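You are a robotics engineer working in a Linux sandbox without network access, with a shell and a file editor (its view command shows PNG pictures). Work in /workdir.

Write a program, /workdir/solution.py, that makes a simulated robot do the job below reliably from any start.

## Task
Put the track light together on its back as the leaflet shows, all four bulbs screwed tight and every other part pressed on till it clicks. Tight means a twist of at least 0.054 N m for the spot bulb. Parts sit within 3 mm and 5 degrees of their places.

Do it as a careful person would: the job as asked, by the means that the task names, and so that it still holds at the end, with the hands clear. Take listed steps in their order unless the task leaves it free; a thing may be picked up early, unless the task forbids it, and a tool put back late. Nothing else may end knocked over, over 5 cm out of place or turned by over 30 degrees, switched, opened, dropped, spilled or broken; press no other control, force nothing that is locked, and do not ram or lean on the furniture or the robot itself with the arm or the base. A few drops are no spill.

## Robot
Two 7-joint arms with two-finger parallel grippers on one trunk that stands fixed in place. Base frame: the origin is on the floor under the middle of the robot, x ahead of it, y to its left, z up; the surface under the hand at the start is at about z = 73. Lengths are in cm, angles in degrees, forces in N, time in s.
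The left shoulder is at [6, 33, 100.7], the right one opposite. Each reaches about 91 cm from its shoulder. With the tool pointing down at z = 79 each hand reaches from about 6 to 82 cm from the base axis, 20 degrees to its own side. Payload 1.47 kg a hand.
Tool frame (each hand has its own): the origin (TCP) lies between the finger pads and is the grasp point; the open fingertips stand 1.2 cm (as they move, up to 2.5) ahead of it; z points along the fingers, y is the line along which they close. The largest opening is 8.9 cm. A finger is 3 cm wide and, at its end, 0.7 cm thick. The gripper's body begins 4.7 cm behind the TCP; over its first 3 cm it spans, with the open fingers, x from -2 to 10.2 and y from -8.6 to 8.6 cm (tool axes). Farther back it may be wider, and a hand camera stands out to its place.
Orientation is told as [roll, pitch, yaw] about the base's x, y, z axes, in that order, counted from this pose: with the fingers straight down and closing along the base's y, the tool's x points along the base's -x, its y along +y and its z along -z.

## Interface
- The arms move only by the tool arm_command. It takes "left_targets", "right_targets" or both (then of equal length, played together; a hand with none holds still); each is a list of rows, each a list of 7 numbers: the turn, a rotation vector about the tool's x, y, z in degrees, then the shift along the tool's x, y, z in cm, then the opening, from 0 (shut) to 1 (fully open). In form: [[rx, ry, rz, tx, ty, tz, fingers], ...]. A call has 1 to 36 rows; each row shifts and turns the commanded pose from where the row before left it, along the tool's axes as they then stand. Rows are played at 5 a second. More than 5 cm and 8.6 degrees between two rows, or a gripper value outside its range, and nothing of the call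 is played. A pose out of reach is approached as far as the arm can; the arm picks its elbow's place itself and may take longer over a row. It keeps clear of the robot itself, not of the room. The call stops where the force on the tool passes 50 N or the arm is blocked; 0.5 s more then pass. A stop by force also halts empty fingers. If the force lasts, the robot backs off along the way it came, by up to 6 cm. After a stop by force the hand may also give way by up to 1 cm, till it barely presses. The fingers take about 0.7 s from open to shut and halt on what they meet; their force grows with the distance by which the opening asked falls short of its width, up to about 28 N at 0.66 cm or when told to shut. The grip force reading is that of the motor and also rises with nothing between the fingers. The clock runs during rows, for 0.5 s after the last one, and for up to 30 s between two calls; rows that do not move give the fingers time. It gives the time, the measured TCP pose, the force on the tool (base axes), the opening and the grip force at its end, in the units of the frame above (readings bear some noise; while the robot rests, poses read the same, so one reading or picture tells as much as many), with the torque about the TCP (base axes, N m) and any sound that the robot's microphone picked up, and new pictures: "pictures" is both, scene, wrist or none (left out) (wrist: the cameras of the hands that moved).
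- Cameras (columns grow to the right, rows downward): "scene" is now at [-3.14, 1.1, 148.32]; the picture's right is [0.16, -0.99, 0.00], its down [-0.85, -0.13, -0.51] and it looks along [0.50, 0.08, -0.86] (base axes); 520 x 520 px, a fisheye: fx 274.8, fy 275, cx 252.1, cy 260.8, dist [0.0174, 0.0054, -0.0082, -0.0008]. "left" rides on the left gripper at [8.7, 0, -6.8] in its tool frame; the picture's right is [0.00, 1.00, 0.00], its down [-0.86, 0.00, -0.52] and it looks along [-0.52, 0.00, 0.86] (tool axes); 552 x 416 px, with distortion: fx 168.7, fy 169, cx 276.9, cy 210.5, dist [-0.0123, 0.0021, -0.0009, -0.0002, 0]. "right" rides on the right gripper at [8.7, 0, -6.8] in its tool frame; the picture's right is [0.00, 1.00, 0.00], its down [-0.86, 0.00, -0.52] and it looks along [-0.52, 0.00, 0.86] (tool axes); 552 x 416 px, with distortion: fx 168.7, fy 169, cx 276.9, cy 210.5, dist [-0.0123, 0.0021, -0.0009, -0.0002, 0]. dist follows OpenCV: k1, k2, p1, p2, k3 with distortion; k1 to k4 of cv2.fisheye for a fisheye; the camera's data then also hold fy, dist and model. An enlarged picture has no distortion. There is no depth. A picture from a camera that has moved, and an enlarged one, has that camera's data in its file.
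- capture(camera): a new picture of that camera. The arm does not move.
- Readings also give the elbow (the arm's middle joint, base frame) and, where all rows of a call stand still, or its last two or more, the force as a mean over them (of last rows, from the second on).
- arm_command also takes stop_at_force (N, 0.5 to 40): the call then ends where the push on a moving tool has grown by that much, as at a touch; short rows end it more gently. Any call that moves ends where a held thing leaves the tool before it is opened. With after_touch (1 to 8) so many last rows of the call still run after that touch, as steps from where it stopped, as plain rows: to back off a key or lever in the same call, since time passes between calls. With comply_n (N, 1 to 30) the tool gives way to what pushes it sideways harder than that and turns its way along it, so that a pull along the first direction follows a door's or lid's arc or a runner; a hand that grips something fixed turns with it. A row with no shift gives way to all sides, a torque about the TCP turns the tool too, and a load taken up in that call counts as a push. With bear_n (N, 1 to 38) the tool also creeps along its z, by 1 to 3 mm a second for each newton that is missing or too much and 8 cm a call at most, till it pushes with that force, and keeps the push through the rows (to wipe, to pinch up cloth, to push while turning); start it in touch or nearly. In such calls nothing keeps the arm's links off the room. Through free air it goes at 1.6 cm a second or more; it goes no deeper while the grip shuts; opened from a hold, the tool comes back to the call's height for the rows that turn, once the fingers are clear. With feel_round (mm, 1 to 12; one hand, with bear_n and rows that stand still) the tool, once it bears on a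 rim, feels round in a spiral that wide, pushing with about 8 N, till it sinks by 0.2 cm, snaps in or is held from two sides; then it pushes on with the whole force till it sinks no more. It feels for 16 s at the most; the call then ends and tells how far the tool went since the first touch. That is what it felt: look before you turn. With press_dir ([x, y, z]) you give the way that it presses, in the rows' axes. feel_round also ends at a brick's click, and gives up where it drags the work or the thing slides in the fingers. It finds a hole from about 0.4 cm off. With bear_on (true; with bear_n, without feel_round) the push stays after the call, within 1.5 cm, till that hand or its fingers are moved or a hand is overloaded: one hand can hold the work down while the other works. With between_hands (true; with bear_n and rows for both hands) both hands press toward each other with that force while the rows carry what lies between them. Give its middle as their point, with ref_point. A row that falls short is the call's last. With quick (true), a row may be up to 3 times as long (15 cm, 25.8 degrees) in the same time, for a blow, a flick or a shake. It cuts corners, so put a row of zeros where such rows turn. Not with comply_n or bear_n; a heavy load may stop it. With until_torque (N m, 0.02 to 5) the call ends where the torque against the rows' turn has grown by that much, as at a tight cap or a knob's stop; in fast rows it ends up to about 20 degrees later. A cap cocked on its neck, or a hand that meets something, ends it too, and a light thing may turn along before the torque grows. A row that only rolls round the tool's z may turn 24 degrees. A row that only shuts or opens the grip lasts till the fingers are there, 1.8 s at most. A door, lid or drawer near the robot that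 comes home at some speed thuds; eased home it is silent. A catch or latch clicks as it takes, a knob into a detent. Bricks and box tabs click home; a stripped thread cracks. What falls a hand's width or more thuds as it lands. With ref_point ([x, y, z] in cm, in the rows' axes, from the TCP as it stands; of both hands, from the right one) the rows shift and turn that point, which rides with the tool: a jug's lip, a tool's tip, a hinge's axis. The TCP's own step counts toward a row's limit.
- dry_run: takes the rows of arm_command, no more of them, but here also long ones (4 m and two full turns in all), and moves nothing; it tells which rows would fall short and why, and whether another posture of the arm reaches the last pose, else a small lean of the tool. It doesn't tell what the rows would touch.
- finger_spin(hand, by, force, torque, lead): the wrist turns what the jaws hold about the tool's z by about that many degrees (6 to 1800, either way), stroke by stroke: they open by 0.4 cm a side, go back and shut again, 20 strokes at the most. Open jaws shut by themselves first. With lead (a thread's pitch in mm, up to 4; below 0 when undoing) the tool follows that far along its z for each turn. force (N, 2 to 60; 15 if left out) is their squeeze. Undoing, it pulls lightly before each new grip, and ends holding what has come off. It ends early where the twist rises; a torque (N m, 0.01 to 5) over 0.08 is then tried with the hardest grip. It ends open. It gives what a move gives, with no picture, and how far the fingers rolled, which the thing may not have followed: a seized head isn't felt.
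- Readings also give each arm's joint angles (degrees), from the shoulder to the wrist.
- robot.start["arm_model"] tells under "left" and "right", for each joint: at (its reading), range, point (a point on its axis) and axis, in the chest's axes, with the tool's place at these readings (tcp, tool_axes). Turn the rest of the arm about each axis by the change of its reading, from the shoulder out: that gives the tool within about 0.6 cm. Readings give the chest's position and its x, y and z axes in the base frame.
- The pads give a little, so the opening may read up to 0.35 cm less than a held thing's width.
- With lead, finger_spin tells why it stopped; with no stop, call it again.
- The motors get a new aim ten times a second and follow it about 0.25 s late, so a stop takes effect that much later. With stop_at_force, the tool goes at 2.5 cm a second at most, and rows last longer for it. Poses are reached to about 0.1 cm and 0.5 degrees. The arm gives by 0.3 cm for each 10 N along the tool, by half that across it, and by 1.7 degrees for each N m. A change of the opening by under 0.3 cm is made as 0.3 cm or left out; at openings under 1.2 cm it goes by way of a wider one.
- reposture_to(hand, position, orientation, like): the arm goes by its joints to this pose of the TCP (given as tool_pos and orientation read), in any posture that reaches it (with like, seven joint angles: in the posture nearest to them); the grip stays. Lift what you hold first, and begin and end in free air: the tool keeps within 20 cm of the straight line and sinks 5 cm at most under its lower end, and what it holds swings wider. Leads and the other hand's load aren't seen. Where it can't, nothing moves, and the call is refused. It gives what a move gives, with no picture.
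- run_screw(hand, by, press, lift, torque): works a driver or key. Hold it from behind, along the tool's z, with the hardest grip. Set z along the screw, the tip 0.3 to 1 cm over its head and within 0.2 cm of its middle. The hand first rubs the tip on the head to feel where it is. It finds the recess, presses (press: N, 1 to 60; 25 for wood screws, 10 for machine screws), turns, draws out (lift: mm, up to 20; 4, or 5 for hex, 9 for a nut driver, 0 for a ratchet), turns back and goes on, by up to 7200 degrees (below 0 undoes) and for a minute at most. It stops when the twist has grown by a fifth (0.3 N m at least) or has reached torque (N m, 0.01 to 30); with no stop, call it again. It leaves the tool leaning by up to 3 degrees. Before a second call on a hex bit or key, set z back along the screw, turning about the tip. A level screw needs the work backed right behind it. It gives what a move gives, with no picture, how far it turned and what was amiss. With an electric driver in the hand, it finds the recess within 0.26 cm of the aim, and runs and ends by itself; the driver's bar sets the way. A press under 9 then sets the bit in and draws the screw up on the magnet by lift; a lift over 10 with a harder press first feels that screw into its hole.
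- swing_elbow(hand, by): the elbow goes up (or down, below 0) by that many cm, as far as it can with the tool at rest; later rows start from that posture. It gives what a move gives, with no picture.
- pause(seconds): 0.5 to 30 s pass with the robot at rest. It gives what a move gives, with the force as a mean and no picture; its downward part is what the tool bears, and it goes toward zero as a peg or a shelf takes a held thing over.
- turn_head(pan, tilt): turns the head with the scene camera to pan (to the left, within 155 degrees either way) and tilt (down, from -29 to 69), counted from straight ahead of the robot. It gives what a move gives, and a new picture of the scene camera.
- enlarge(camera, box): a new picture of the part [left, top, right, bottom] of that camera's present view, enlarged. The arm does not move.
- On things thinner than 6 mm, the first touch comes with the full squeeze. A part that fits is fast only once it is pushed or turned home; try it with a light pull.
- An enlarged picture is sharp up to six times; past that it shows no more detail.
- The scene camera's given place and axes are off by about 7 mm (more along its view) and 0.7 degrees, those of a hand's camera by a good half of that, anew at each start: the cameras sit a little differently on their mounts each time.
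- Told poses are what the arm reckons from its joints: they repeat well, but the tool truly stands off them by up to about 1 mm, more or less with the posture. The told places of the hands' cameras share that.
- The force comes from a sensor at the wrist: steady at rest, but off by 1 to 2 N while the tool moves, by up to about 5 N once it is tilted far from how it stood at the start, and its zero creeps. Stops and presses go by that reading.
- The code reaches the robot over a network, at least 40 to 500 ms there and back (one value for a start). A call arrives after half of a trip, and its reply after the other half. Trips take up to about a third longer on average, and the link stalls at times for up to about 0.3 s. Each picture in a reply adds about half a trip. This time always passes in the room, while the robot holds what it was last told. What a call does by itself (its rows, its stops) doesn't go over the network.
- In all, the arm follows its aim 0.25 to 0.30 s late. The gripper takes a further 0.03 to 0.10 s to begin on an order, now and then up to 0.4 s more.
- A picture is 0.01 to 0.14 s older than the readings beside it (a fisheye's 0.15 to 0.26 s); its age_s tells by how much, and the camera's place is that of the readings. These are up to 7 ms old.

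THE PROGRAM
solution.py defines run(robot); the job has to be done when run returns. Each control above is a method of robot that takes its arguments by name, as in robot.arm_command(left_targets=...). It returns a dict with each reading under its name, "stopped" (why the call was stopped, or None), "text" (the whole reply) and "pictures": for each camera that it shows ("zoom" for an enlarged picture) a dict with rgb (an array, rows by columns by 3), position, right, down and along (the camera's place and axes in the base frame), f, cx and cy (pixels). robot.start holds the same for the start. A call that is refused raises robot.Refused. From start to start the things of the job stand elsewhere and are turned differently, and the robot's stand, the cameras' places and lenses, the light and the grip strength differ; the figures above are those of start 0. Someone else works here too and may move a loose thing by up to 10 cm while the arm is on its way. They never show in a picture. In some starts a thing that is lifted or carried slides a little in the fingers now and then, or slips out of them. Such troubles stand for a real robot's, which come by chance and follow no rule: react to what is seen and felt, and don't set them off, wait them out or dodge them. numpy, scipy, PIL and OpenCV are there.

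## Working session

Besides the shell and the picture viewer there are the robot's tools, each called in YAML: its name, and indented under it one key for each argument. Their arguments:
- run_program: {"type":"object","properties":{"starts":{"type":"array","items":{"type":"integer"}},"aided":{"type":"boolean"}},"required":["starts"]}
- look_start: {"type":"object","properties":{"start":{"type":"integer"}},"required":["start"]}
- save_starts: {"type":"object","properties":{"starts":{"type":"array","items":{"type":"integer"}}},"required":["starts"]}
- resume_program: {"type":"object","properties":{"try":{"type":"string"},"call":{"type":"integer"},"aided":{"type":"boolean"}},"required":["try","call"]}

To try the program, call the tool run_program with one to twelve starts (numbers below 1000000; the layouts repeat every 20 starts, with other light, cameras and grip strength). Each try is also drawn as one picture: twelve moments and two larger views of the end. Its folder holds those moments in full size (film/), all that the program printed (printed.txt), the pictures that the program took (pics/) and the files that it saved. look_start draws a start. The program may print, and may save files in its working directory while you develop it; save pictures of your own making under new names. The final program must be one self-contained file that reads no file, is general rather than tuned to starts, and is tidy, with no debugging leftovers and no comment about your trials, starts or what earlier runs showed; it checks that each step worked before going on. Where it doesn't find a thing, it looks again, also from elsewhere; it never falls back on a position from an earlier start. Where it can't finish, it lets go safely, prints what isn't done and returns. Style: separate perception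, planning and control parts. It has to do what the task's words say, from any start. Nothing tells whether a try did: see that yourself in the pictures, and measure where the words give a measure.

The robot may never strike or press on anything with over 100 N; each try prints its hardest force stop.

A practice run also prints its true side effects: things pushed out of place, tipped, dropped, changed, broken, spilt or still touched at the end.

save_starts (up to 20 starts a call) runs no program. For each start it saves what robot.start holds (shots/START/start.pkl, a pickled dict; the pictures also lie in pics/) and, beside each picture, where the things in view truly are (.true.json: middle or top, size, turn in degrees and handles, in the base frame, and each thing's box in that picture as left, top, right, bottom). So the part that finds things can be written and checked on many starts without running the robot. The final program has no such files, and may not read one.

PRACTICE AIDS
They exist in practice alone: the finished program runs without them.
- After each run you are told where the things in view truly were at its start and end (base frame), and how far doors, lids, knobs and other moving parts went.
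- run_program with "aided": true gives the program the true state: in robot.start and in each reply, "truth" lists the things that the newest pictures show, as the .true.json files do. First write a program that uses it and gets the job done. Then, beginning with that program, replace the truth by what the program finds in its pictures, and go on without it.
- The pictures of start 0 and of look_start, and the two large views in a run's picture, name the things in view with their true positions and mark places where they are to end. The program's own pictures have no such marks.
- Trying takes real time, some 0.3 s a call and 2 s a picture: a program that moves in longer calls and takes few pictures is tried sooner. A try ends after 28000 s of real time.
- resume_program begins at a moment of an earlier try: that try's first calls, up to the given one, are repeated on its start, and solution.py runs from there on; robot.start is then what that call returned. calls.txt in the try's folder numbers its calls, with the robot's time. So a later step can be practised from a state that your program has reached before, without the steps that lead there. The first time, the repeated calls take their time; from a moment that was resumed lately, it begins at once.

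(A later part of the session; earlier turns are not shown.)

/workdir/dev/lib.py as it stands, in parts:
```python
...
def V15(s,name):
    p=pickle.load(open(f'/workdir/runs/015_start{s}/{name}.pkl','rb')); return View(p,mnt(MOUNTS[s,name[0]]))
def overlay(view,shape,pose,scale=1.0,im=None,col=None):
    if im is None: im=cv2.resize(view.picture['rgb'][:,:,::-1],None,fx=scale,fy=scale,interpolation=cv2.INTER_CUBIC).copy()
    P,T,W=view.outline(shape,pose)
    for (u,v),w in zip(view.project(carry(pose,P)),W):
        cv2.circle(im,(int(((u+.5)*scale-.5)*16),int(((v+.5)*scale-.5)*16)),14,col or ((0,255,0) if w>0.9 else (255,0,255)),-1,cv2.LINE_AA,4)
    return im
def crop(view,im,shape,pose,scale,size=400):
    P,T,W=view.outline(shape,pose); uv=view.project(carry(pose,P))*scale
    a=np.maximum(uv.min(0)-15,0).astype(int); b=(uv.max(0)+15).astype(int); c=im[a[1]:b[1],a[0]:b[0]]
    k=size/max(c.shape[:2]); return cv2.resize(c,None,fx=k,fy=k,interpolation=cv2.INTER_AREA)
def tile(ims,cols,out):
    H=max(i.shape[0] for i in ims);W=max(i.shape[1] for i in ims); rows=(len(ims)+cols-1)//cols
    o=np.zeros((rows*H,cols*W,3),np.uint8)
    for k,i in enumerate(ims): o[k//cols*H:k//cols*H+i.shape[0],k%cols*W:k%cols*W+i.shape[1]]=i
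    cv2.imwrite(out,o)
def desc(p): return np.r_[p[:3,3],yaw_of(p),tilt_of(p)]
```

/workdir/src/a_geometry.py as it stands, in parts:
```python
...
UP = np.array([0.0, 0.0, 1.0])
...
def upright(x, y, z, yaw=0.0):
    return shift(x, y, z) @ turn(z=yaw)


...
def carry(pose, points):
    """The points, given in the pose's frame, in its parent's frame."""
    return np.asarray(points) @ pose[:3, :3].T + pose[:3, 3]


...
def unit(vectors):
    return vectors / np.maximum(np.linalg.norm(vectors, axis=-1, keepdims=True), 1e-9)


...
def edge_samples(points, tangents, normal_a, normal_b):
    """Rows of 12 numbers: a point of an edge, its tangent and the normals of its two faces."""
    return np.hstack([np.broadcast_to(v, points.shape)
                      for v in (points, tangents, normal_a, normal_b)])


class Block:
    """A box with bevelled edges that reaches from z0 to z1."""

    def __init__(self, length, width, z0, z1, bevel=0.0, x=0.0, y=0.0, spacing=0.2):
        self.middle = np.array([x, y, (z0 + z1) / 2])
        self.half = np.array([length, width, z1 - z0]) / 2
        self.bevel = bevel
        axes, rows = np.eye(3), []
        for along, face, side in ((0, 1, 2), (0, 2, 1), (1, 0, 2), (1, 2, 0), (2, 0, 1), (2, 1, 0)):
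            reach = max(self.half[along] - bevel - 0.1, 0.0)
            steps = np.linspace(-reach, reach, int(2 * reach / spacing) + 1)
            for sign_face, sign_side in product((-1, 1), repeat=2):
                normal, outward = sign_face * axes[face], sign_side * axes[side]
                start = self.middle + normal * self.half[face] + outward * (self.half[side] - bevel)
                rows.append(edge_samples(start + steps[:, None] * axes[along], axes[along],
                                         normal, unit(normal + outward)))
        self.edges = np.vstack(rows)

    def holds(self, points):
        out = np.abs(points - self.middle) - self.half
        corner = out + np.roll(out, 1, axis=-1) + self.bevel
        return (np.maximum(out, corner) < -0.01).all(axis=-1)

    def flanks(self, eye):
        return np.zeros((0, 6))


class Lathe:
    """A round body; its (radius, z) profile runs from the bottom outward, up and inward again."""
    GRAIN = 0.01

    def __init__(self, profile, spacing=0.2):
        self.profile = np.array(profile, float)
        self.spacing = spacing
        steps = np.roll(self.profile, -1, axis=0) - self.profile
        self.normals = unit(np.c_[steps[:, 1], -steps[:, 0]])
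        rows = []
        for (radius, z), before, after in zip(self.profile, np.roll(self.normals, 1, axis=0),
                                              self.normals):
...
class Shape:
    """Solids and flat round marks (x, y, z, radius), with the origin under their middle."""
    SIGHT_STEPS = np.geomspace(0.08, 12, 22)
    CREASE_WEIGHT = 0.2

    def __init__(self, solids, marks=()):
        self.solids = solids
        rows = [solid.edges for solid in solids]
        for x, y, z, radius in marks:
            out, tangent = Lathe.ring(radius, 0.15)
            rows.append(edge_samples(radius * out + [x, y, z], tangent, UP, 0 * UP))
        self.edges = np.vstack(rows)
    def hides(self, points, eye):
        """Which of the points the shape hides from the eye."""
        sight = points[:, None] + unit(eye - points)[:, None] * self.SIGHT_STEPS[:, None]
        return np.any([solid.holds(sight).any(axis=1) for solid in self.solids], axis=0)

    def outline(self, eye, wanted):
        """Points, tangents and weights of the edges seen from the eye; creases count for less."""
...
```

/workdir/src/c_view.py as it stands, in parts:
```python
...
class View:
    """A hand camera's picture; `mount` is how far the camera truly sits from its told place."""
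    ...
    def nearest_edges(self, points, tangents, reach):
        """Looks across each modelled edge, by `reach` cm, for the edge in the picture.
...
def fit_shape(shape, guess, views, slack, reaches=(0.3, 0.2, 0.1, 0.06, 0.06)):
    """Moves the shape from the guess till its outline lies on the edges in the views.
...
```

View /tmp/m.png

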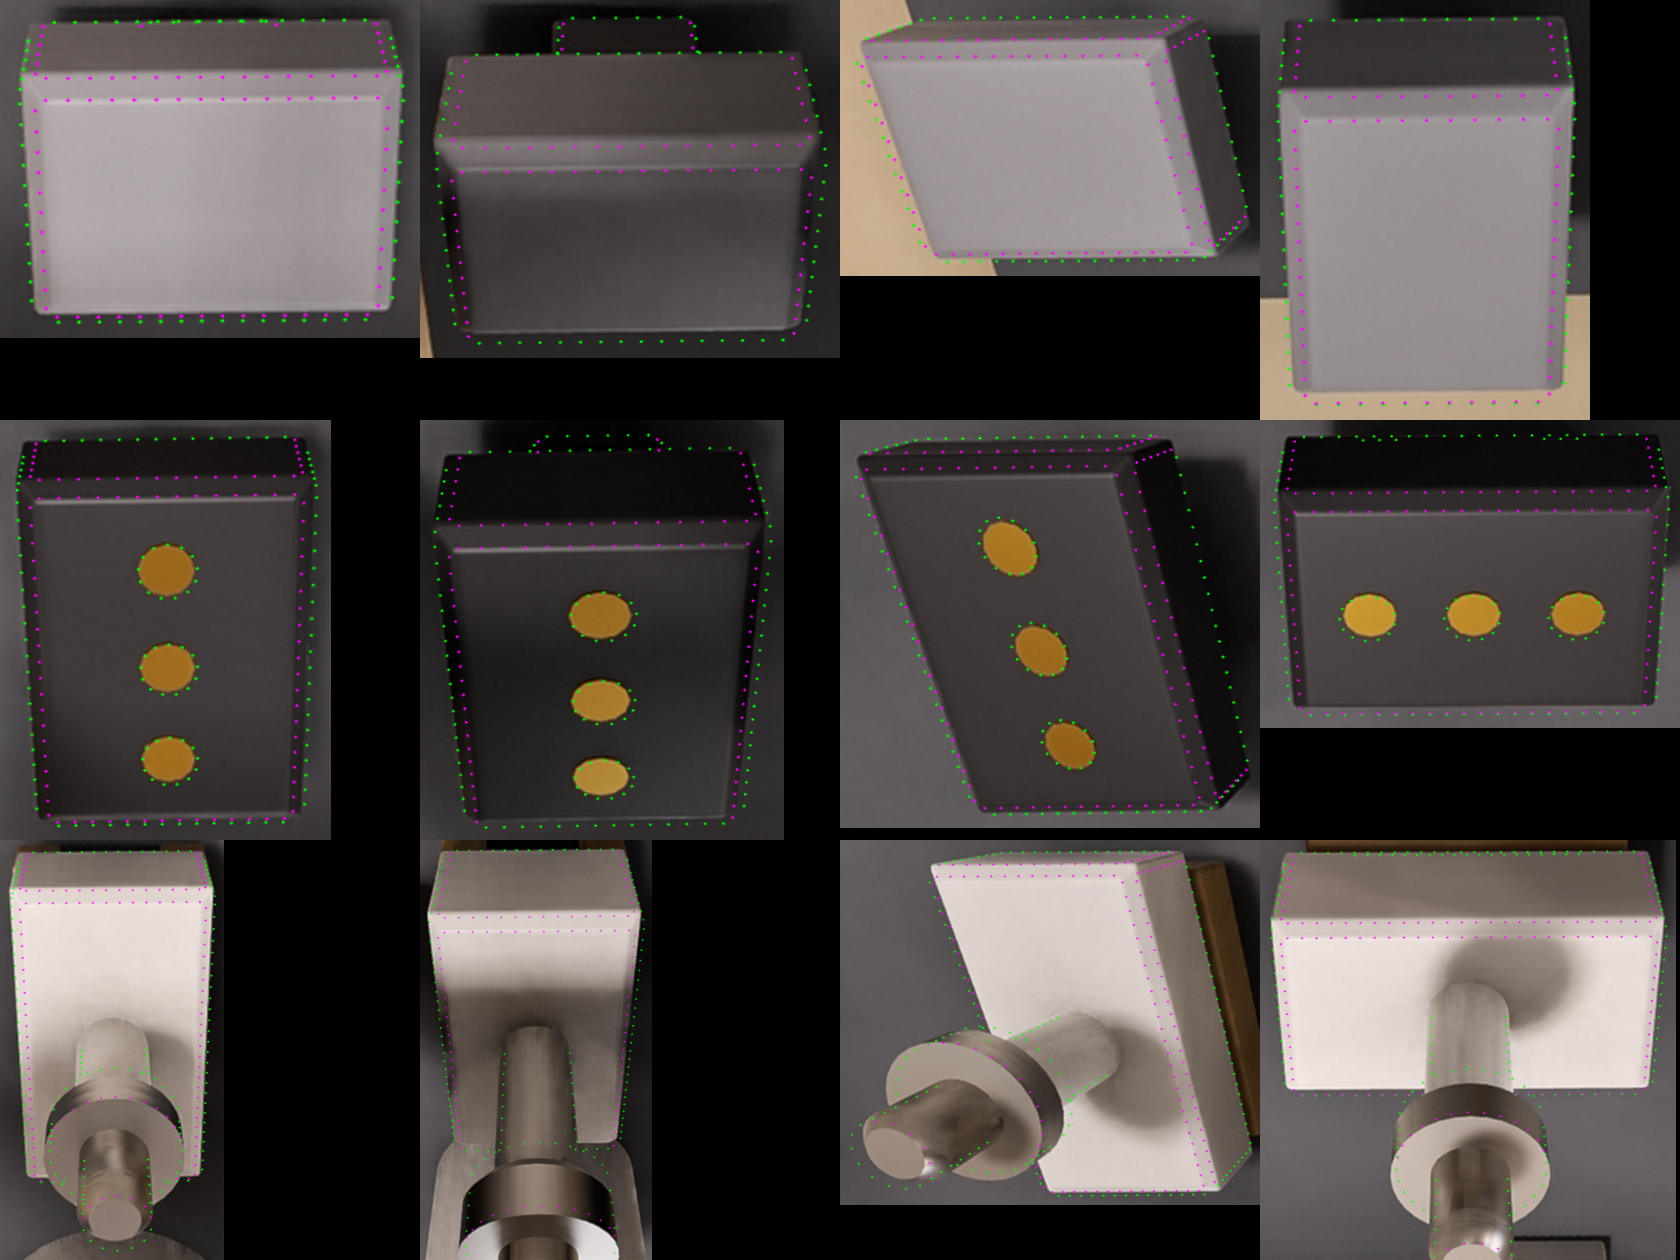

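```bash
cd /workdir; python3 - <<'E'
s=open('src/a_geometry.py').read()
a=s.index('class Block:'); b=s.index('class Lathe:')
s=s[:a]+'''class Block:
    """A box that reaches from z0 to z1, bevelled round its top."""

    def __init__(self, length, width, z0, z1, bevel=0.0, x=0.0, y=0.0, spacing=0.2):
        self.middle = np.array([x, y, (z0 + z1) / 2])
        self.half = np.array([length, width, z1 - z0]) / 2
        self.bevel = bevel
        rows = []

        def add(start, end, normal_a, normal_b):
            count = int(np.linalg.norm(end - start) / spacing) + 3
            rows.append(edge_samples(self.middle + np.linspace(start, end, count)[1:-1],
                                     unit(end - start), normal_a, normal_b))

        foot, shoulder = -self.half[2] * UP, (self.half[2] - bevel) * UP
        for out in np.array([[1, 0, 0], [0, 1, 0], [-1, 0, 0], [0, -1, 0]]):
            along = np.cross(UP, out)
            left, right = (out - along) * self.half, (out + along) * self.half
            slope = unit(out + UP) if bevel else UP
            add(left + foot, right + foot, -UP, out)
            add(right + foot, right + shoulder, out, along)
            add(left + shoulder, right + shoulder, out, slope)
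            if bevel:
                add(left - foot - bevel * (out - along), right - foot - bevel * (out + along),
                    slope, UP)
        self.edges = np.vstack(rows)

    def holds(self, points):
        local = points - self.middle
        out = np.abs(local) - self.half
        over_bevel = out[..., :2].max(axis=-1) + local[..., 2] - self.half[2] + self.bevel
        return np.maximum(out.max(axis=-1), over_bevel) < -0.01

    def flanks(self, eye):
        return np.zeros((0, 6))


'''+s[b:]
open('src/a_geometry.py','w').write(s)
E
cat > dev/dims.py <<'E'
exec(open('/workdir/dev/lib.py').read())
import inspect
def stop(l=2.6,w=3.5,z0=1.2,z1=2.8,b=0.2,tl=1.5,tw=1.4): return Shape([Block(l,w,z0,z1,b),Block(tl,tw,0,z0+.2)])
def conn(l=4.4,w=3.2,z0=1.2,z1=2.7,b=0.2,d=1.2,r=0.3,zd=2.75): return Shape([Block(l,w,z0,z1,b),Block(3.0,1.4,0,z0+.2)],[(k*d,0,zd,r) for k in(-1,0,1)])
def adapter(l=5.6,w=3.2,z0=1.2,z1=3.4,b=0.2,rs=.55,c0=5.9,c1=6.5,rc=.95,rp=.45,top=8.0,rt=.3,zt=7.7): return Shape([Block(l,w,z0,z1,b),Block(4,1.4,0,z0+.2),Lathe([(0,z1-.2),(rs,z1-.2),(rs,c0),(rc,c0),(rc,c1),(rp,c1),(rp,zt),(rt,top),(0,top)])])
def cover(l=8.5,w=5.6,z1=4.2,b=0.3,t=0.9,zt=3.7): return Shape([Block(l,w,zt,z1,b)]+[Block(l,t,0,zt+.1,y=k*(w-t)/2) for k in(-1,1)])
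def holder(r=2.8,r0=2.0,z0=1.0,z1=3.7,rt=2.45,top=4.8,rh=1.2,rc=1.45,zc=4.6): return Shape([Lathe([(0,0),(r0,0),(r,z0),(r,z1),(rt,z1),(rt,top),(rc,top),(rh,zc),(rh,2.5),(0,2.5)])])
def bulb(r=2.3,z1=5.3,top=7.1,rf=2.1,zb=6.9,d=1.15,rd=0.36,rb=1.1,zn=2.4): return Shape([Lathe([(0,0),(rb,0),(rb,zn),(r,z1),(r,zb),(rf,top),(0,top)])],[(0,0,top,rd)]+[(d*np.cos(a),d*np.sin(a),top,rd) for a in np.radians(np.arange(0,360,60))])
def shade(r=2.8,rr=2.9,z1=5.4,top=5.8,ri=2.5,rt=2.8,zt=5.7): return Shape([Lathe([(ri,0),(r,0),(r,z1),(rr,z1),(rr,zt),(rt,top),(ri,top)])])
PL=dict(bulb=(45.5,26.2),holder=(45.5,16.9),adapter=(54.5,25.7),shade=(54.5,35.2),conn=(63,39.2),stop=(70.8,39.2),cover=(63.5,-36.6))
def views(k,s=0,tags=('h','g','m0','m1','m2','m3'),n=None):
    n=n or ('r' if k=='cover' else 'l'); return [V15(s,f'{n}_{k}_{t}') for t in tags]
def score(sh,groups,sig):
    num=den=0
    for vs,pose in groups:
        for v in vs:
            P,T,W=v.outline(sh,pose)
            if len(P)==0: continue
            W=np.sqrt(W)
            o,c,g=v.nearest_edges(carry(pose,P),T@pose[:3,:3].T,2.5*sig); num+=(W*(c*np.exp(-o**2/2/sig**2)-0.3)).sum(); den+=1
    return num/den
def optimise(fn,groups,fixed=(),init={},sigs=(0.08,0.04,0.025),slack=[.3,.3,.05,.01,.01,2]):
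    par={k:v.default for k,v in inspect.signature(fn).parameters.items()}; par.update(init)
    for sig in sigs:
        groups=[(vs,fit_shape(fn(**par),pose,vs,slack,(0.15,.1,.06,.06)).pose) for vs,pose in groups]
        best=score(fn(**par),groups,sig)
        for k in par:
            if k in fixed: continue
            for d in (sig*.6,-sig*.6):
                moved=False
                while True:
                    q=dict(par); q[k]+=d; s=score(fn(**q),groups,sig)
                    if s<=best: break
                    best,par,moved=s,q,True
                if moved: break
    print(fn.__name__,{k:round(v,2) for k,v in par.items()},round(best,1),[desc(p) for v,p in groups]); return par,groups
def groups_of(k,yaw=-90):
    g=[(views(k,s,('h','g')),upright(*PL[k],74.8,yaw)) for s in (5,9)]
    if k=='holder': g.insert(0,(views(k,0,('m0','m1','m2','m3')),upright(46.6,13.8,74.8,yaw)))
    else: g.insert(0,(views(k,0),upright(*PL[k],74.8,yaw)))
    return g
if __name__=='__main__':
    ims=[]
    for k in sys.argv[1:]:
        fn=globals()[k]; par,g=optimise(fn,groups_of(k)); sh=fn(**par)
        for vs,pose in ((g[1][0],g[1][1]),(g[0][0][-3:-1],g[0][1])):
            ims+=[crop(v,overlay(v,sh,pose,2),sh,pose,2,400) for v in vs]
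    tile(ims,4,'/tmp/m_%s.png'%sys.argv[1])
E
(python3 dev/dims.py stop conn adapter & python3 dev/dims.py cover holder bulb shade; wait)
```

```text
stop {'l': 2.6, 'w': 3.49, 'z0': 1.43, 'z1': 2.78, 'b': 0.2, 'tl': 1.39, 'tw': 1.51} 51.3 [array([ 70.765,  39.224,  74.719, -89.911,   0.   ]), array([ 70.756,  39.199,  74.766, -89.953,   0.   ]), array([ 70.752,  39.342,  74.75 , -89.83 ,   0.   ])]
conn {'l': 4.37, 'w': 3.17, 'z0': 1.37, 'z1': 2.72, 'b': 0.2, 'd': 1.2, 'r': 0.3, 'zd': 2.75} 70.4 [array([ 62.982,  39.219,  74.741, -89.851,   0.   ]), array([ 62.928,  39.228,  74.742, -89.99 ,   0.   ]), array([ 62.933,  39.342,  74.754, -89.923,   0.   ])]
adapter {'l': 5.59, 'w': 3.2, 'z0': 1.34, 'z1': 3.32, 'b': 0.18, 'rs': 0.6, 'c0': 5.94, 'c1': 6.55, 'rc': 1.0, 'rp': 0.5, 'top': 7.94, 'rt': 0.34, 'zt': 7.77} 99.9 [array([ 54.486,  25.739,  74.77 , -89.834,   0.   ]), array([ 54.416,  25.707,  74.806, -90.037,   0.   ]), array([ 54.468,  25.882,  74.743, -89.917,   0.   ])]
cover {'l': 8.45, 'w': 5.58, 'z1': 4.1, 'b': 0.28, 't': 0.97, 'zt': 3.72} 141.1 [array([ 63.571, -36.53 ,  74.852, -89.793,   0.   ]), array([ 63.525, -36.567,  74.972, -90.334,   0.   ]), array([ 63.393, -36.527,  74.772, -90.064,   0.   ])]
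holder {'r': 2.8, 'r0': 2.0, 'z0': 1.07, 'z1': 3.7, 'rt': 2.31, 'top': 4.7, 'rh': 1.34, 'rc': 1.55, 'zc': 4.5} 103.0 [array([ 46.608,  13.79 ,  74.815, -90.   ,   0.   ]), array([ 45.406,  16.929,  74.819, -90.   ,   0.   ]), array([ 45.483,  17.078,  74.78 , -90.   ,   0.   ])]
bulb {'r': 2.3, 'z1': 5.25, 'top': 7.0, 'rf': 2.05, 'zb': 6.89, 'd': 1.05, 'rd': 0.41, 'rb': 1.1, 'zn': 2.38} 131.9 [array([ 45.487,  26.236,  74.831, -89.974,   0.   ]), array([ 45.415,  26.218,  74.851, -89.996,   0.   ]), array([ 45.468,  26.341,  74.84 , -90.025,   0.   ])]
shade {'r': 2.9, 'rr': 2.9, 'z1': 5.4, 'top': 5.78, 'ri': 2.49, 'rt': 2.8, 'zt': 5.68} 135.8 [array([ 54.473,  35.227,  74.711, -89.997,   0.001]), array([ 54.422,  35.215,  74.761, -90.   ,   0.   ]), array([ 54.453,  35.352,  74.714, -90.   ,   0.   ])]
```

View /tmp/m_cover.png

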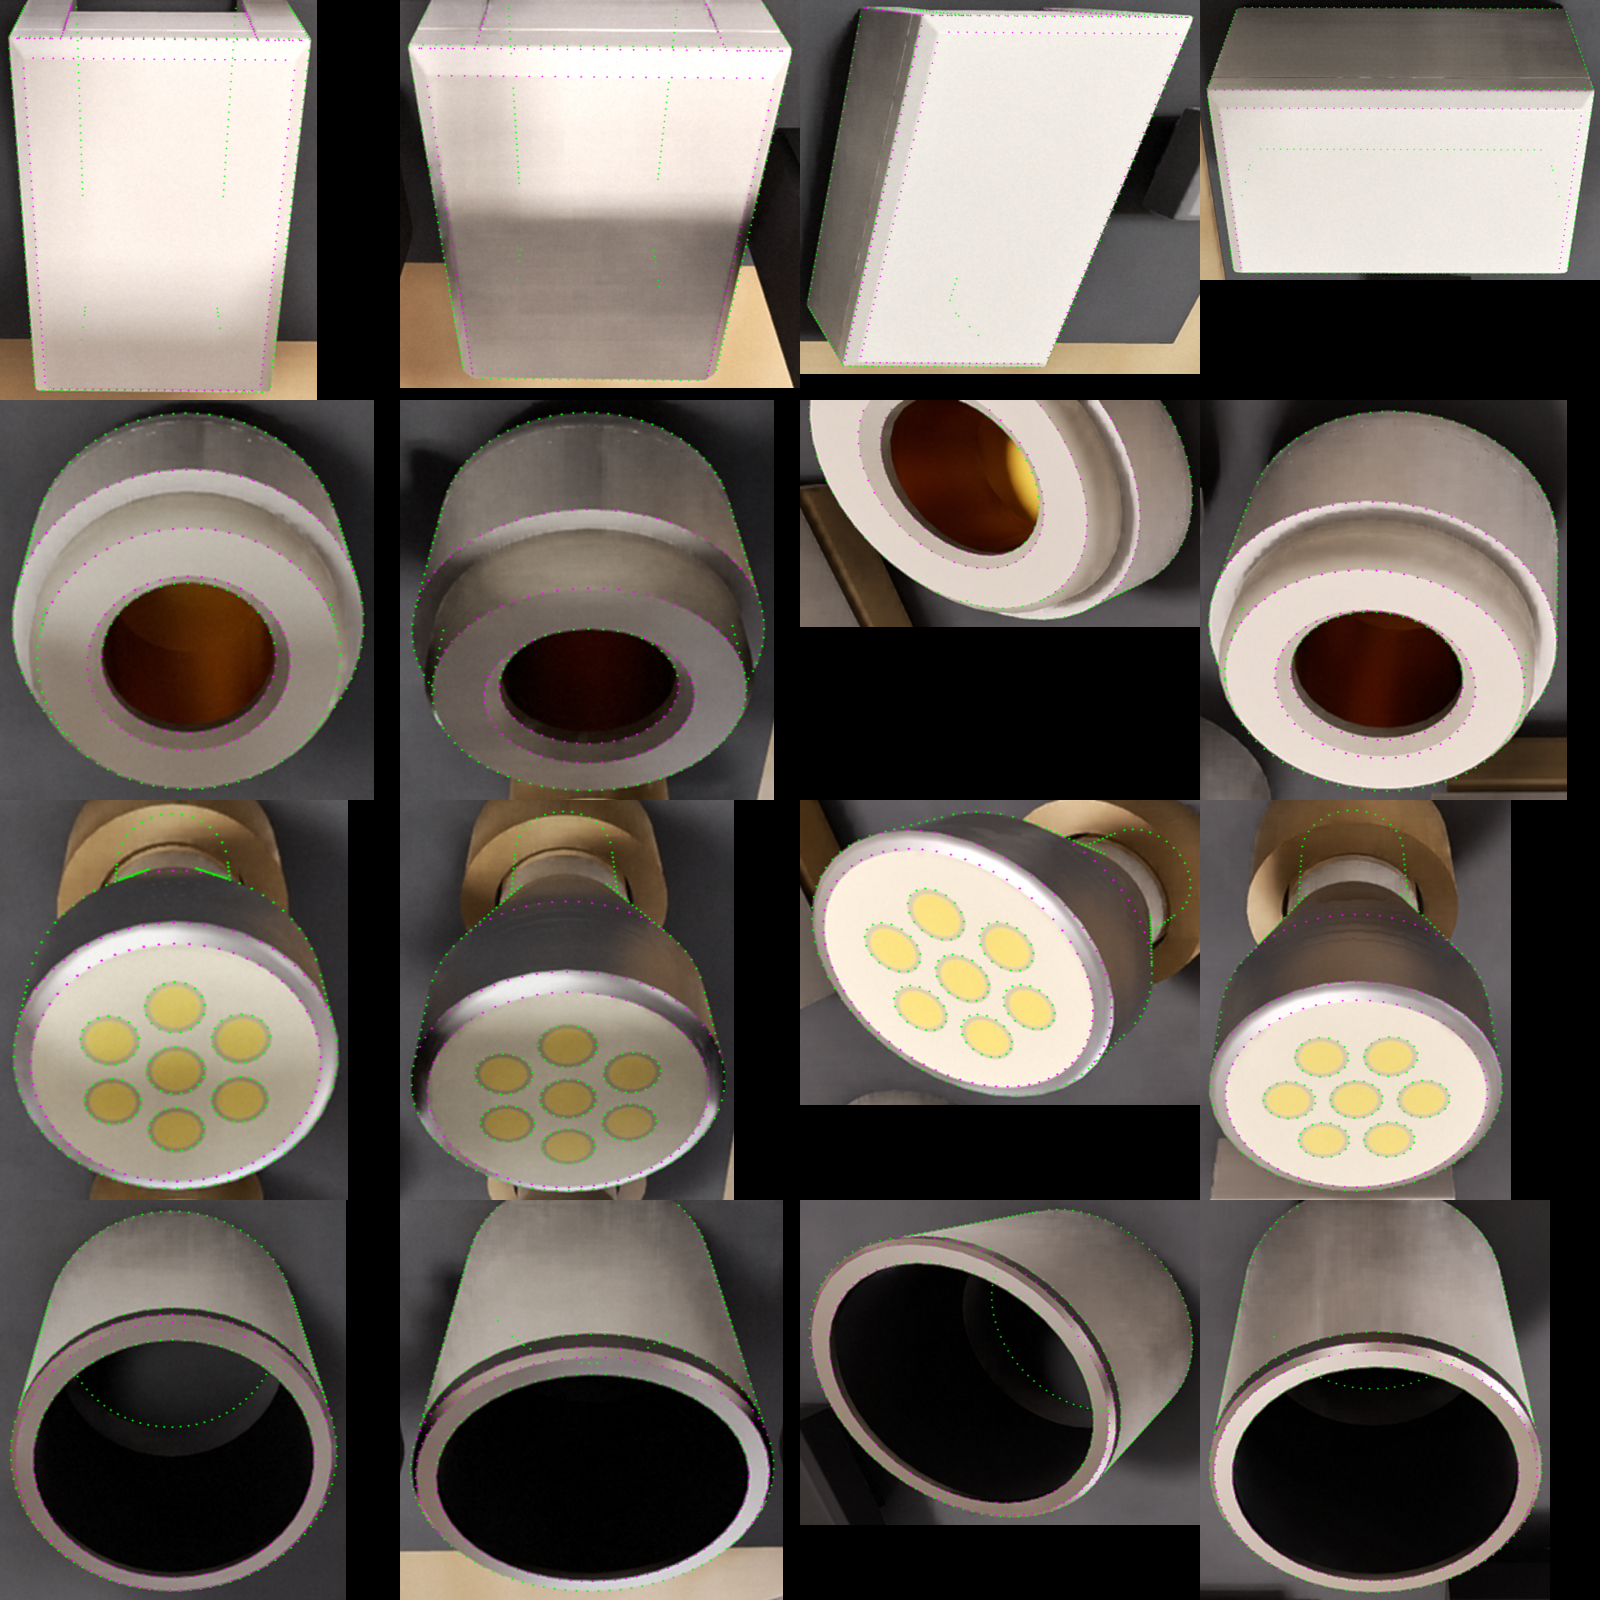

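```bash
cd /workdir; python3 - <<'E'
s=open('src/a_geometry.py').read()
s=s.replace('''    def holds(self, points):
        local = points - self.middle
        out = np.abs(local) - self.half
        over_bevel = out[..., :2].max(axis=-1) + local[..., 2] - self.half[2] + self.bevel
        return np.maximum(out.max(axis=-1), over_bevel) < -0.01
''','''    def stops(self, points, rays):
        """Which of the rays from the points run into the solid."""
        room = self.extents - 0.01 - (points - self.middle) @ self.FACES.T
        rate = rays @ self.FACES.T
        crossing = room / np.where(np.abs(rate) < 1e-9, 1e-9, rate)
        enter = np.where(rate < -1e-9, crossing, 0).max(axis=1)
        return np.maximum(enter, 0) < np.where(rate >= -1e-9, crossing, np.inf).min(axis=1)
''')
s=s.replace('''    """A box that reaches from z0 to z1, bevelled round its top."""

''','''    """A box that reaches from z0 to z1, bevelled round its top."""
    FACES = np.vstack([np.eye(3), -np.eye(3), [[1, 0, 1], [-1, 0, 1], [0, 1, 1], [0, -1, 1]]])

''')
s=s.replace('''        self.bevel = bevel
        rows = []
''','''        self.extents = np.abs(self.FACES) @ self.half - bevel * (np.arange(10) >= 6)
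        rows = []
''')
s=s.replace('''    def holds(self, points):
        rows, columns = self.section.shape
        row = np.clip(points[..., 2] / self.GRAIN + 2.5, 0, rows - 1)
        column = np.clip(np.hypot(points[..., 0], points[..., 1]) / self.GRAIN + 2.5, 0, columns - 1)
        return self.section[row.astype(int), column.astype(int)]
''','''    def stops(self, points, rays):
        """Which of the rays from the points run into the solid."""
        radius, height = self.profile.max(axis=0)
        nearest = ((height / 2 * UP - points) * rays).sum(axis=1, keepdims=True)
        size = np.hypot(radius, height / 2)
        steps = np.linspace(np.maximum(nearest - size, 0.08), np.maximum(nearest + size, 0.1), 32)
        x, y, z = np.moveaxis(points + steps * rays, -1, 0)
        rows, columns = self.section.shape
        row = np.clip(z / self.GRAIN + 2.5, 0, rows - 1).astype(int)
        column = np.clip(np.hypot(x, y) / self.GRAIN + 2.5, 0, columns - 1).astype(int)
        return self.section[row, column].any(axis=0)
''')
s=s.replace('''        sight = points[:, None] + unit(eye - points)[:, None] * self.SIGHT_STEPS[:, None]
        return np.any([solid.holds(sight).any(axis=1) for solid in self.solids], axis=0)
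''','''        rays = unit(eye - points)
        return np.any([solid.stops(points, rays) for solid in self.solids], axis=0)
''').replace("    SIGHT_STEPS = np.geomspace(0.08, 12, 22)\n","")
open('src/a_geometry.py','w').write(s)
E
cat > dev/dimt.py <<'E'
exec(open('/workdir/dev/dims.py').read().split("if __name__")[0])
def track(L=61,w=3.5,c=1.6,b=0.05,zf=2.6,fw=1.6,fb=0.05,fl=1.4,e0=1.55,e1=9.95,e2=14.05,e3=20.45,e4=24.55,e5=27.88,e6=29.52,e7=30.5,pl=11.4,pw=11.4,pz=0.6,fx=25.8,fL=2.0,fW=6.0,z0=.6):
    s=[Block(L,(w-c)/2,z0,2.6,b,y=k*(w+c)/4) for k in(-1,1)]+[Block(L-.1,c+.2,z0,fl),Block(pl,pw,0,pz,.05)]
    for k in(-1,1):
        s.append(Block(fL,fW,0,pz,.05,x=k*fx))
        for a,e in((e0,e1),(e2,e3),(e4,e5),(e6,e7)): s.append(Block(e-a,fw,fl-.1,zf,fb,x=k*(a+e)/2,spacing=0.1))
    return Shape(s)
g=[([V15(s,f'{n}_t{k}') for k in range(4)]+[V15(s,f'{n}_s0z'),V15(s,f'{n}_s1z')],upright(66,1.7,74.72,-90)) for s,n in((0,'l'),(9,'l'),(5,'r'))]
g=[(vs,fit_shape(track(),p,vs,[.3,.3,.05,.01,.01,1]).pose) for vs,p in g]
par,g=optimise(track,g,sigs=(0.06,0.03),slack=[.3,.3,.1,.01,.01,1]); sh=track(**par)
tile([overlay(v,sh,g[1][1],1.5) for v in g[1][0][:4]],2,'/tmp/m.png')
E
cat > dev/dim2.py <<'E'
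exec(open('/workdir/dev/dims.py').read().split("if __name__")[0])
S=[.3,.3,.2,.01,.01,2]
def bulb(r=2.3,z1=5.3,top=7.1,rf=2.05,zb=6.95,d=1.05,rd=0.41,rb=1.25,zn=2.7,rm=1.9,zm=4.2): return Shape([Lathe([(0,0),(rb,0),(rb,zn),(rm,zm),(r,z1),(r,zb),(rf,top),(0,top)])],[(0,0,top,rd)]+[(d*np.cos(a),d*np.sin(a),top,rd) for a in np.radians(np.arange(0,360,60))])
def shade(r=2.9,top=5.8,ri=2.5,rt=2.8,zt=5.7,z0=0.0,zi=1.): return Shape([Lathe([(ri,z0),(r,z0),(r,zt),(rt,top),(ri,top)])])
for fn,fixed,init in[(stop,('z1','l','w'),dict(z0=1.4,tl=1.4,tw=1.5)),(conn,('zd','l','w'),dict(z0=1.4)),(adapter,('top','l','w'),dict(z0=1.4,rs=.6,c0=6,c1=6.6,rc=1,rp=.5,rt=.34,zt=7.83)),(cover,('z1',),dict(t=1.0,zt=3.8)),(holder,('top',),dict(z0=1.15,z1=3.8,rt=2.3,rh=1.34,rc=1.55)),(bulb,('top',),{}),(shade,('top','zi'),{})]:
    optimise(fn,groups_of(fn.__name__),fixed,init,slack=S,sigs=(0.06,0.03,0.02))
E
(python3 dev/dimt.py & python3 dev/dim2.py; wait)
```

```text
stop {'l': 2.6, 'w': 3.5, 'z0': 1.44, 'z1': 2.8, 'b': 0.2, 'tl': 1.42, 'tw': 1.63} 45.3 [array([ 70.763,  39.225,  74.705, -89.909,   0.   ]), array([ 70.756,  39.229,  74.701, -90.02 ,   0.   ]), array([ 70.752,  39.376,  74.692, -89.918,   0.   ])]
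conn {'l': 4.4, 'w': 3.2, 'z0': 1.41, 'z1': 2.69, 'b': 0.19, 'd': 1.2, 'r': 0.3, 'zd': 2.75} 59.5 [array([ 62.988,  39.228,  74.712, -89.917,   0.   ]), array([ 62.928,  39.241,  74.722, -90.019,   0.   ]), array([ 62.934,  39.352,  74.741, -89.988,   0.   ])]
adapter {'l': 5.6, 'w': 3.2, 'z0': 1.4, 'z1': 3.39, 'b': 0.19, 'rs': 0.6, 'c0': 5.99, 'c1': 6.6, 'rc': 1, 'rp': 0.5, 'top': 8.0, 'rt': 0.34, 'zt': 7.81} 89.5 [array([ 54.487,  25.742,  74.715, -89.852,   0.001]), array([ 54.416,  25.725,  74.728, -90.14 ,   0.   ]), array([ 54.468,  25.897,  74.678, -89.929,   0.   ])]
cover {'l': 8.5, 'w': 5.6, 'z1': 4.2, 'b': 0.3, 't': 0.98, 'zt': 3.82} 130.1 [array([ 63.57 , -36.573,  74.743, -89.83 ,   0.001]), array([ 63.529, -36.602,  74.843, -90.322,   0.   ]), array([ 63.392, -36.571,  74.61 , -90.105,   0.001])]
holder {'r': 2.8, 'r0': 2.0, 'z0': 1.17, 'z1': 3.8, 'rt': 2.3, 'top': 4.8, 'rh': 1.34, 'rc': 1.54, 'zc': 4.59} 96.9 [array([ 46.607,  13.791,  74.724, -90.001,   0.   ]), array([ 45.406,  16.924,  74.734, -90.   ,   0.   ]), array([ 45.483,  17.077,  74.689, -90.001,   0.   ])]
bulb {'r': 2.31, 'z1': 5.38, 'top': 7.1, 'rf': 2.05, 'zb': 6.97, 'd': 1.06, 'rd': 0.41, 'rb': 1.37, 'zn': 2.7, 'rm': 1.9, 'zm': 4.18} 114.0 [array([ 45.487,  26.24 ,  74.734, -89.939,   0.   ]), array([ 45.415,  26.215,  74.759, -90.   ,   0.   ]), array([ 45.467,  26.339,  74.746, -90.023,   0.   ])]
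shade {'r': 2.9, 'top': 5.8, 'ri': 2.48, 'rt': 2.8, 'zt': 5.71, 'z0': 0.09, 'zi': 1.0} 111.8 [array([ 54.475,  35.227,  74.688, -89.995,   0.002]), array([ 54.423,  35.216,  74.735, -90.001,   0.001]), array([ 54.453,  35.354,  74.687, -90.001,   0.001])]
track {'L': 61.04, 'w': 3.52, 'c': 1.62, 'b': -0.0, 'zf': 2.62, 'fw': 1.62, 'fb': 0.01, 'fl': 1.42, 'e0': 1.55, 'e1': 9.93, 'e2': 13.94, 'e3': 20.45, 'e4': 24.48, 'e5': 27.83, 'e6': 29.48, 'e7': 30.43, 'pl': 11.4, 'pw': 11.38, 'pz': 0.56, 'fx': 25.8, 'fL': 2.0, 'fW': 6.05, 'z0': 0.69} 269.2 [array([ 66.006,   1.733,  74.813, -89.915,   0.001]), array([ 66.004,   1.907,  74.765, -89.892,   0.002]), array([ 66.01 ,   1.733,  74.986, -89.936,   0.001])]
```

View /tmp/m.png

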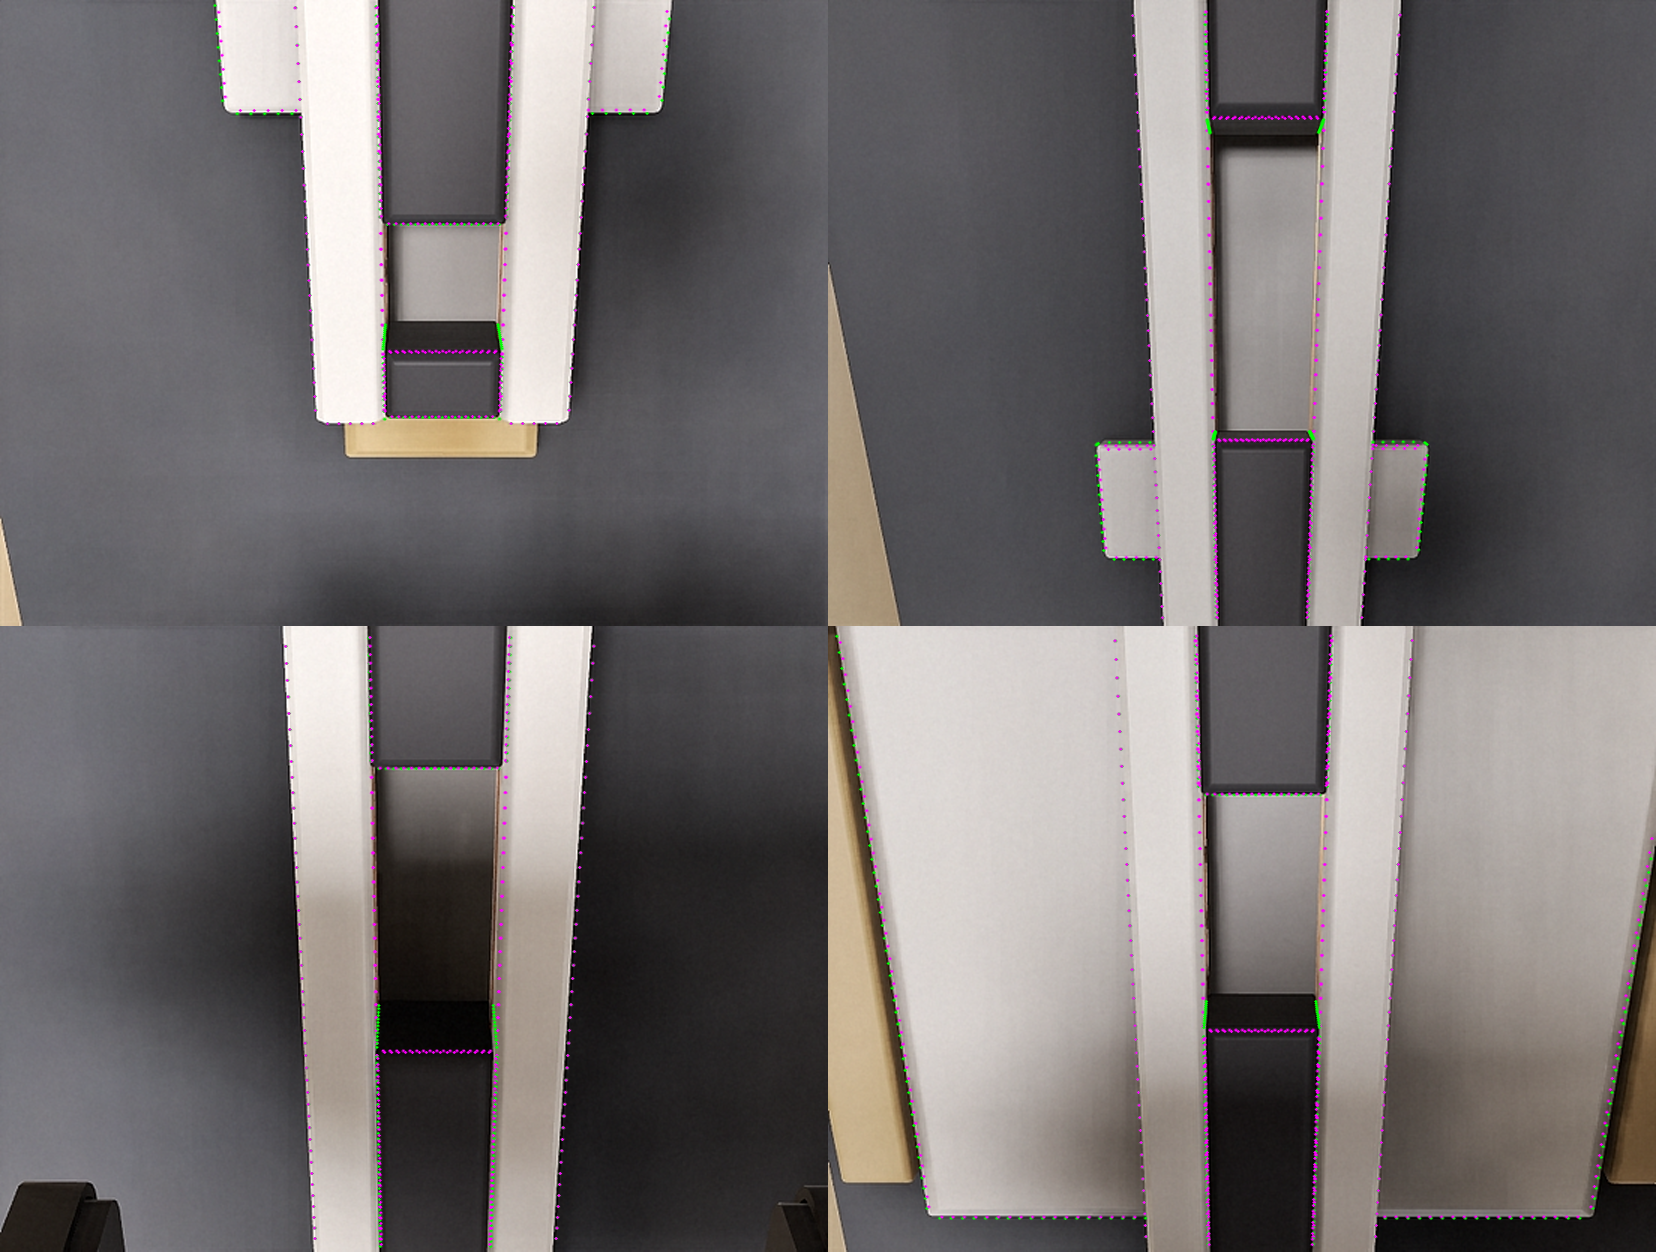

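```bash
cd /workdir; cat > dev/dimt.py <<'E'
exec(open('/workdir/dev/dims.py').read().split("if __name__")[0])
def track(L=61,w=3.5,c=1.6,b=0.15,zt=2.8,zf=2.8,fw=1.6,fb=0.15,fl=1.4,e0=1.55,e1=9.95,e2=14.05,e3=20.45,e4=24.55,e5=27.88,e6=29.52,e7=30.5,pl=11.4,pw=11.4,pz=0.8,pb=.15,fx=25.8,fL=2.0,fW=6.0,z0=.8):
    s=[Block(L,(w-c)/2,z0,zt,b,y=k*(w+c)/4) for k in(-1,1)]+[Block(L-.1,c+.2,z0,fl),Block(pl,pw,0,pz,pb)]
    for k in(-1,1):
        s.append(Block(fL,fW,0,pz,pb,x=k*fx))
        for a,e in((e0,e1),(e2,e3),(e4,e5),(e6,e7)): s.append(Block(e-a,fw,fl,zf,fb,x=k*(a+e)/2,spacing=0.15))
    return Shape(s)
D0=np.array([-0.023,0.122,0.714,0.293,0.105,0.39])
old=[View(pickle.load(open(f'runs/005_start0/{n}.pkl','rb')),mnt(D0)) for n in('t0z0','t1z0','t2z0','t3z0','t4z0','t5z0')]
g=[([V15(s,f'{n}_t{k}') for k in range(4)],upright(66,1.7,74.72,-90)) for s,n in((0,'l'),(9,'l'),(5,'l'))]+[(old,upright(66,1.7,74.72,-90))]
S=[.3,.3,.002,.01,.05,1]
g=[(vs,fit_shape(track(),p,vs,S).pose) for vs,p in g]
par,g=optimise(track,g,sigs=(0.05,0.025),slack=S); sh=track(**par)
tile([overlay(v,sh,g[3][1],1.4) for v in g[3][0][-2:]],2,'/tmp/m.png')
E
python3 dev/dimt.py
```

```text
track {'L': 61.17, 'w': 3.53, 'c': 1.6, 'b': 0.1, 'zt': 2.75, 'zf': 2.87, 'fw': 1.59, 'fb': 0.14, 'fl': 1.34, 'e0': 1.52, 'e1': 9.96, 'e2': 14.02, 'e3': 20.54, 'e4': 24.57, 'e5': 27.88, 'e6': 29.55, 'e7': 30.48, 'pl': 11.41, 'pw': 11.39, 'pz': 0.8, 'pb': 0.15, 'fx': 25.86, 'fL': 2.0, 'fW': 6.01, 'z0': 0.8} 182.3 [array([ 65.993,   1.678,  74.72 , -89.949,   0.002]), array([ 65.996,   1.832,  74.72 , -89.901,   0.004]), array([ 65.922,   1.682,  74.72 , -89.994,   0.007]), array([ 66.005,   1.712,  74.72 , -89.959,   0.002])]
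```

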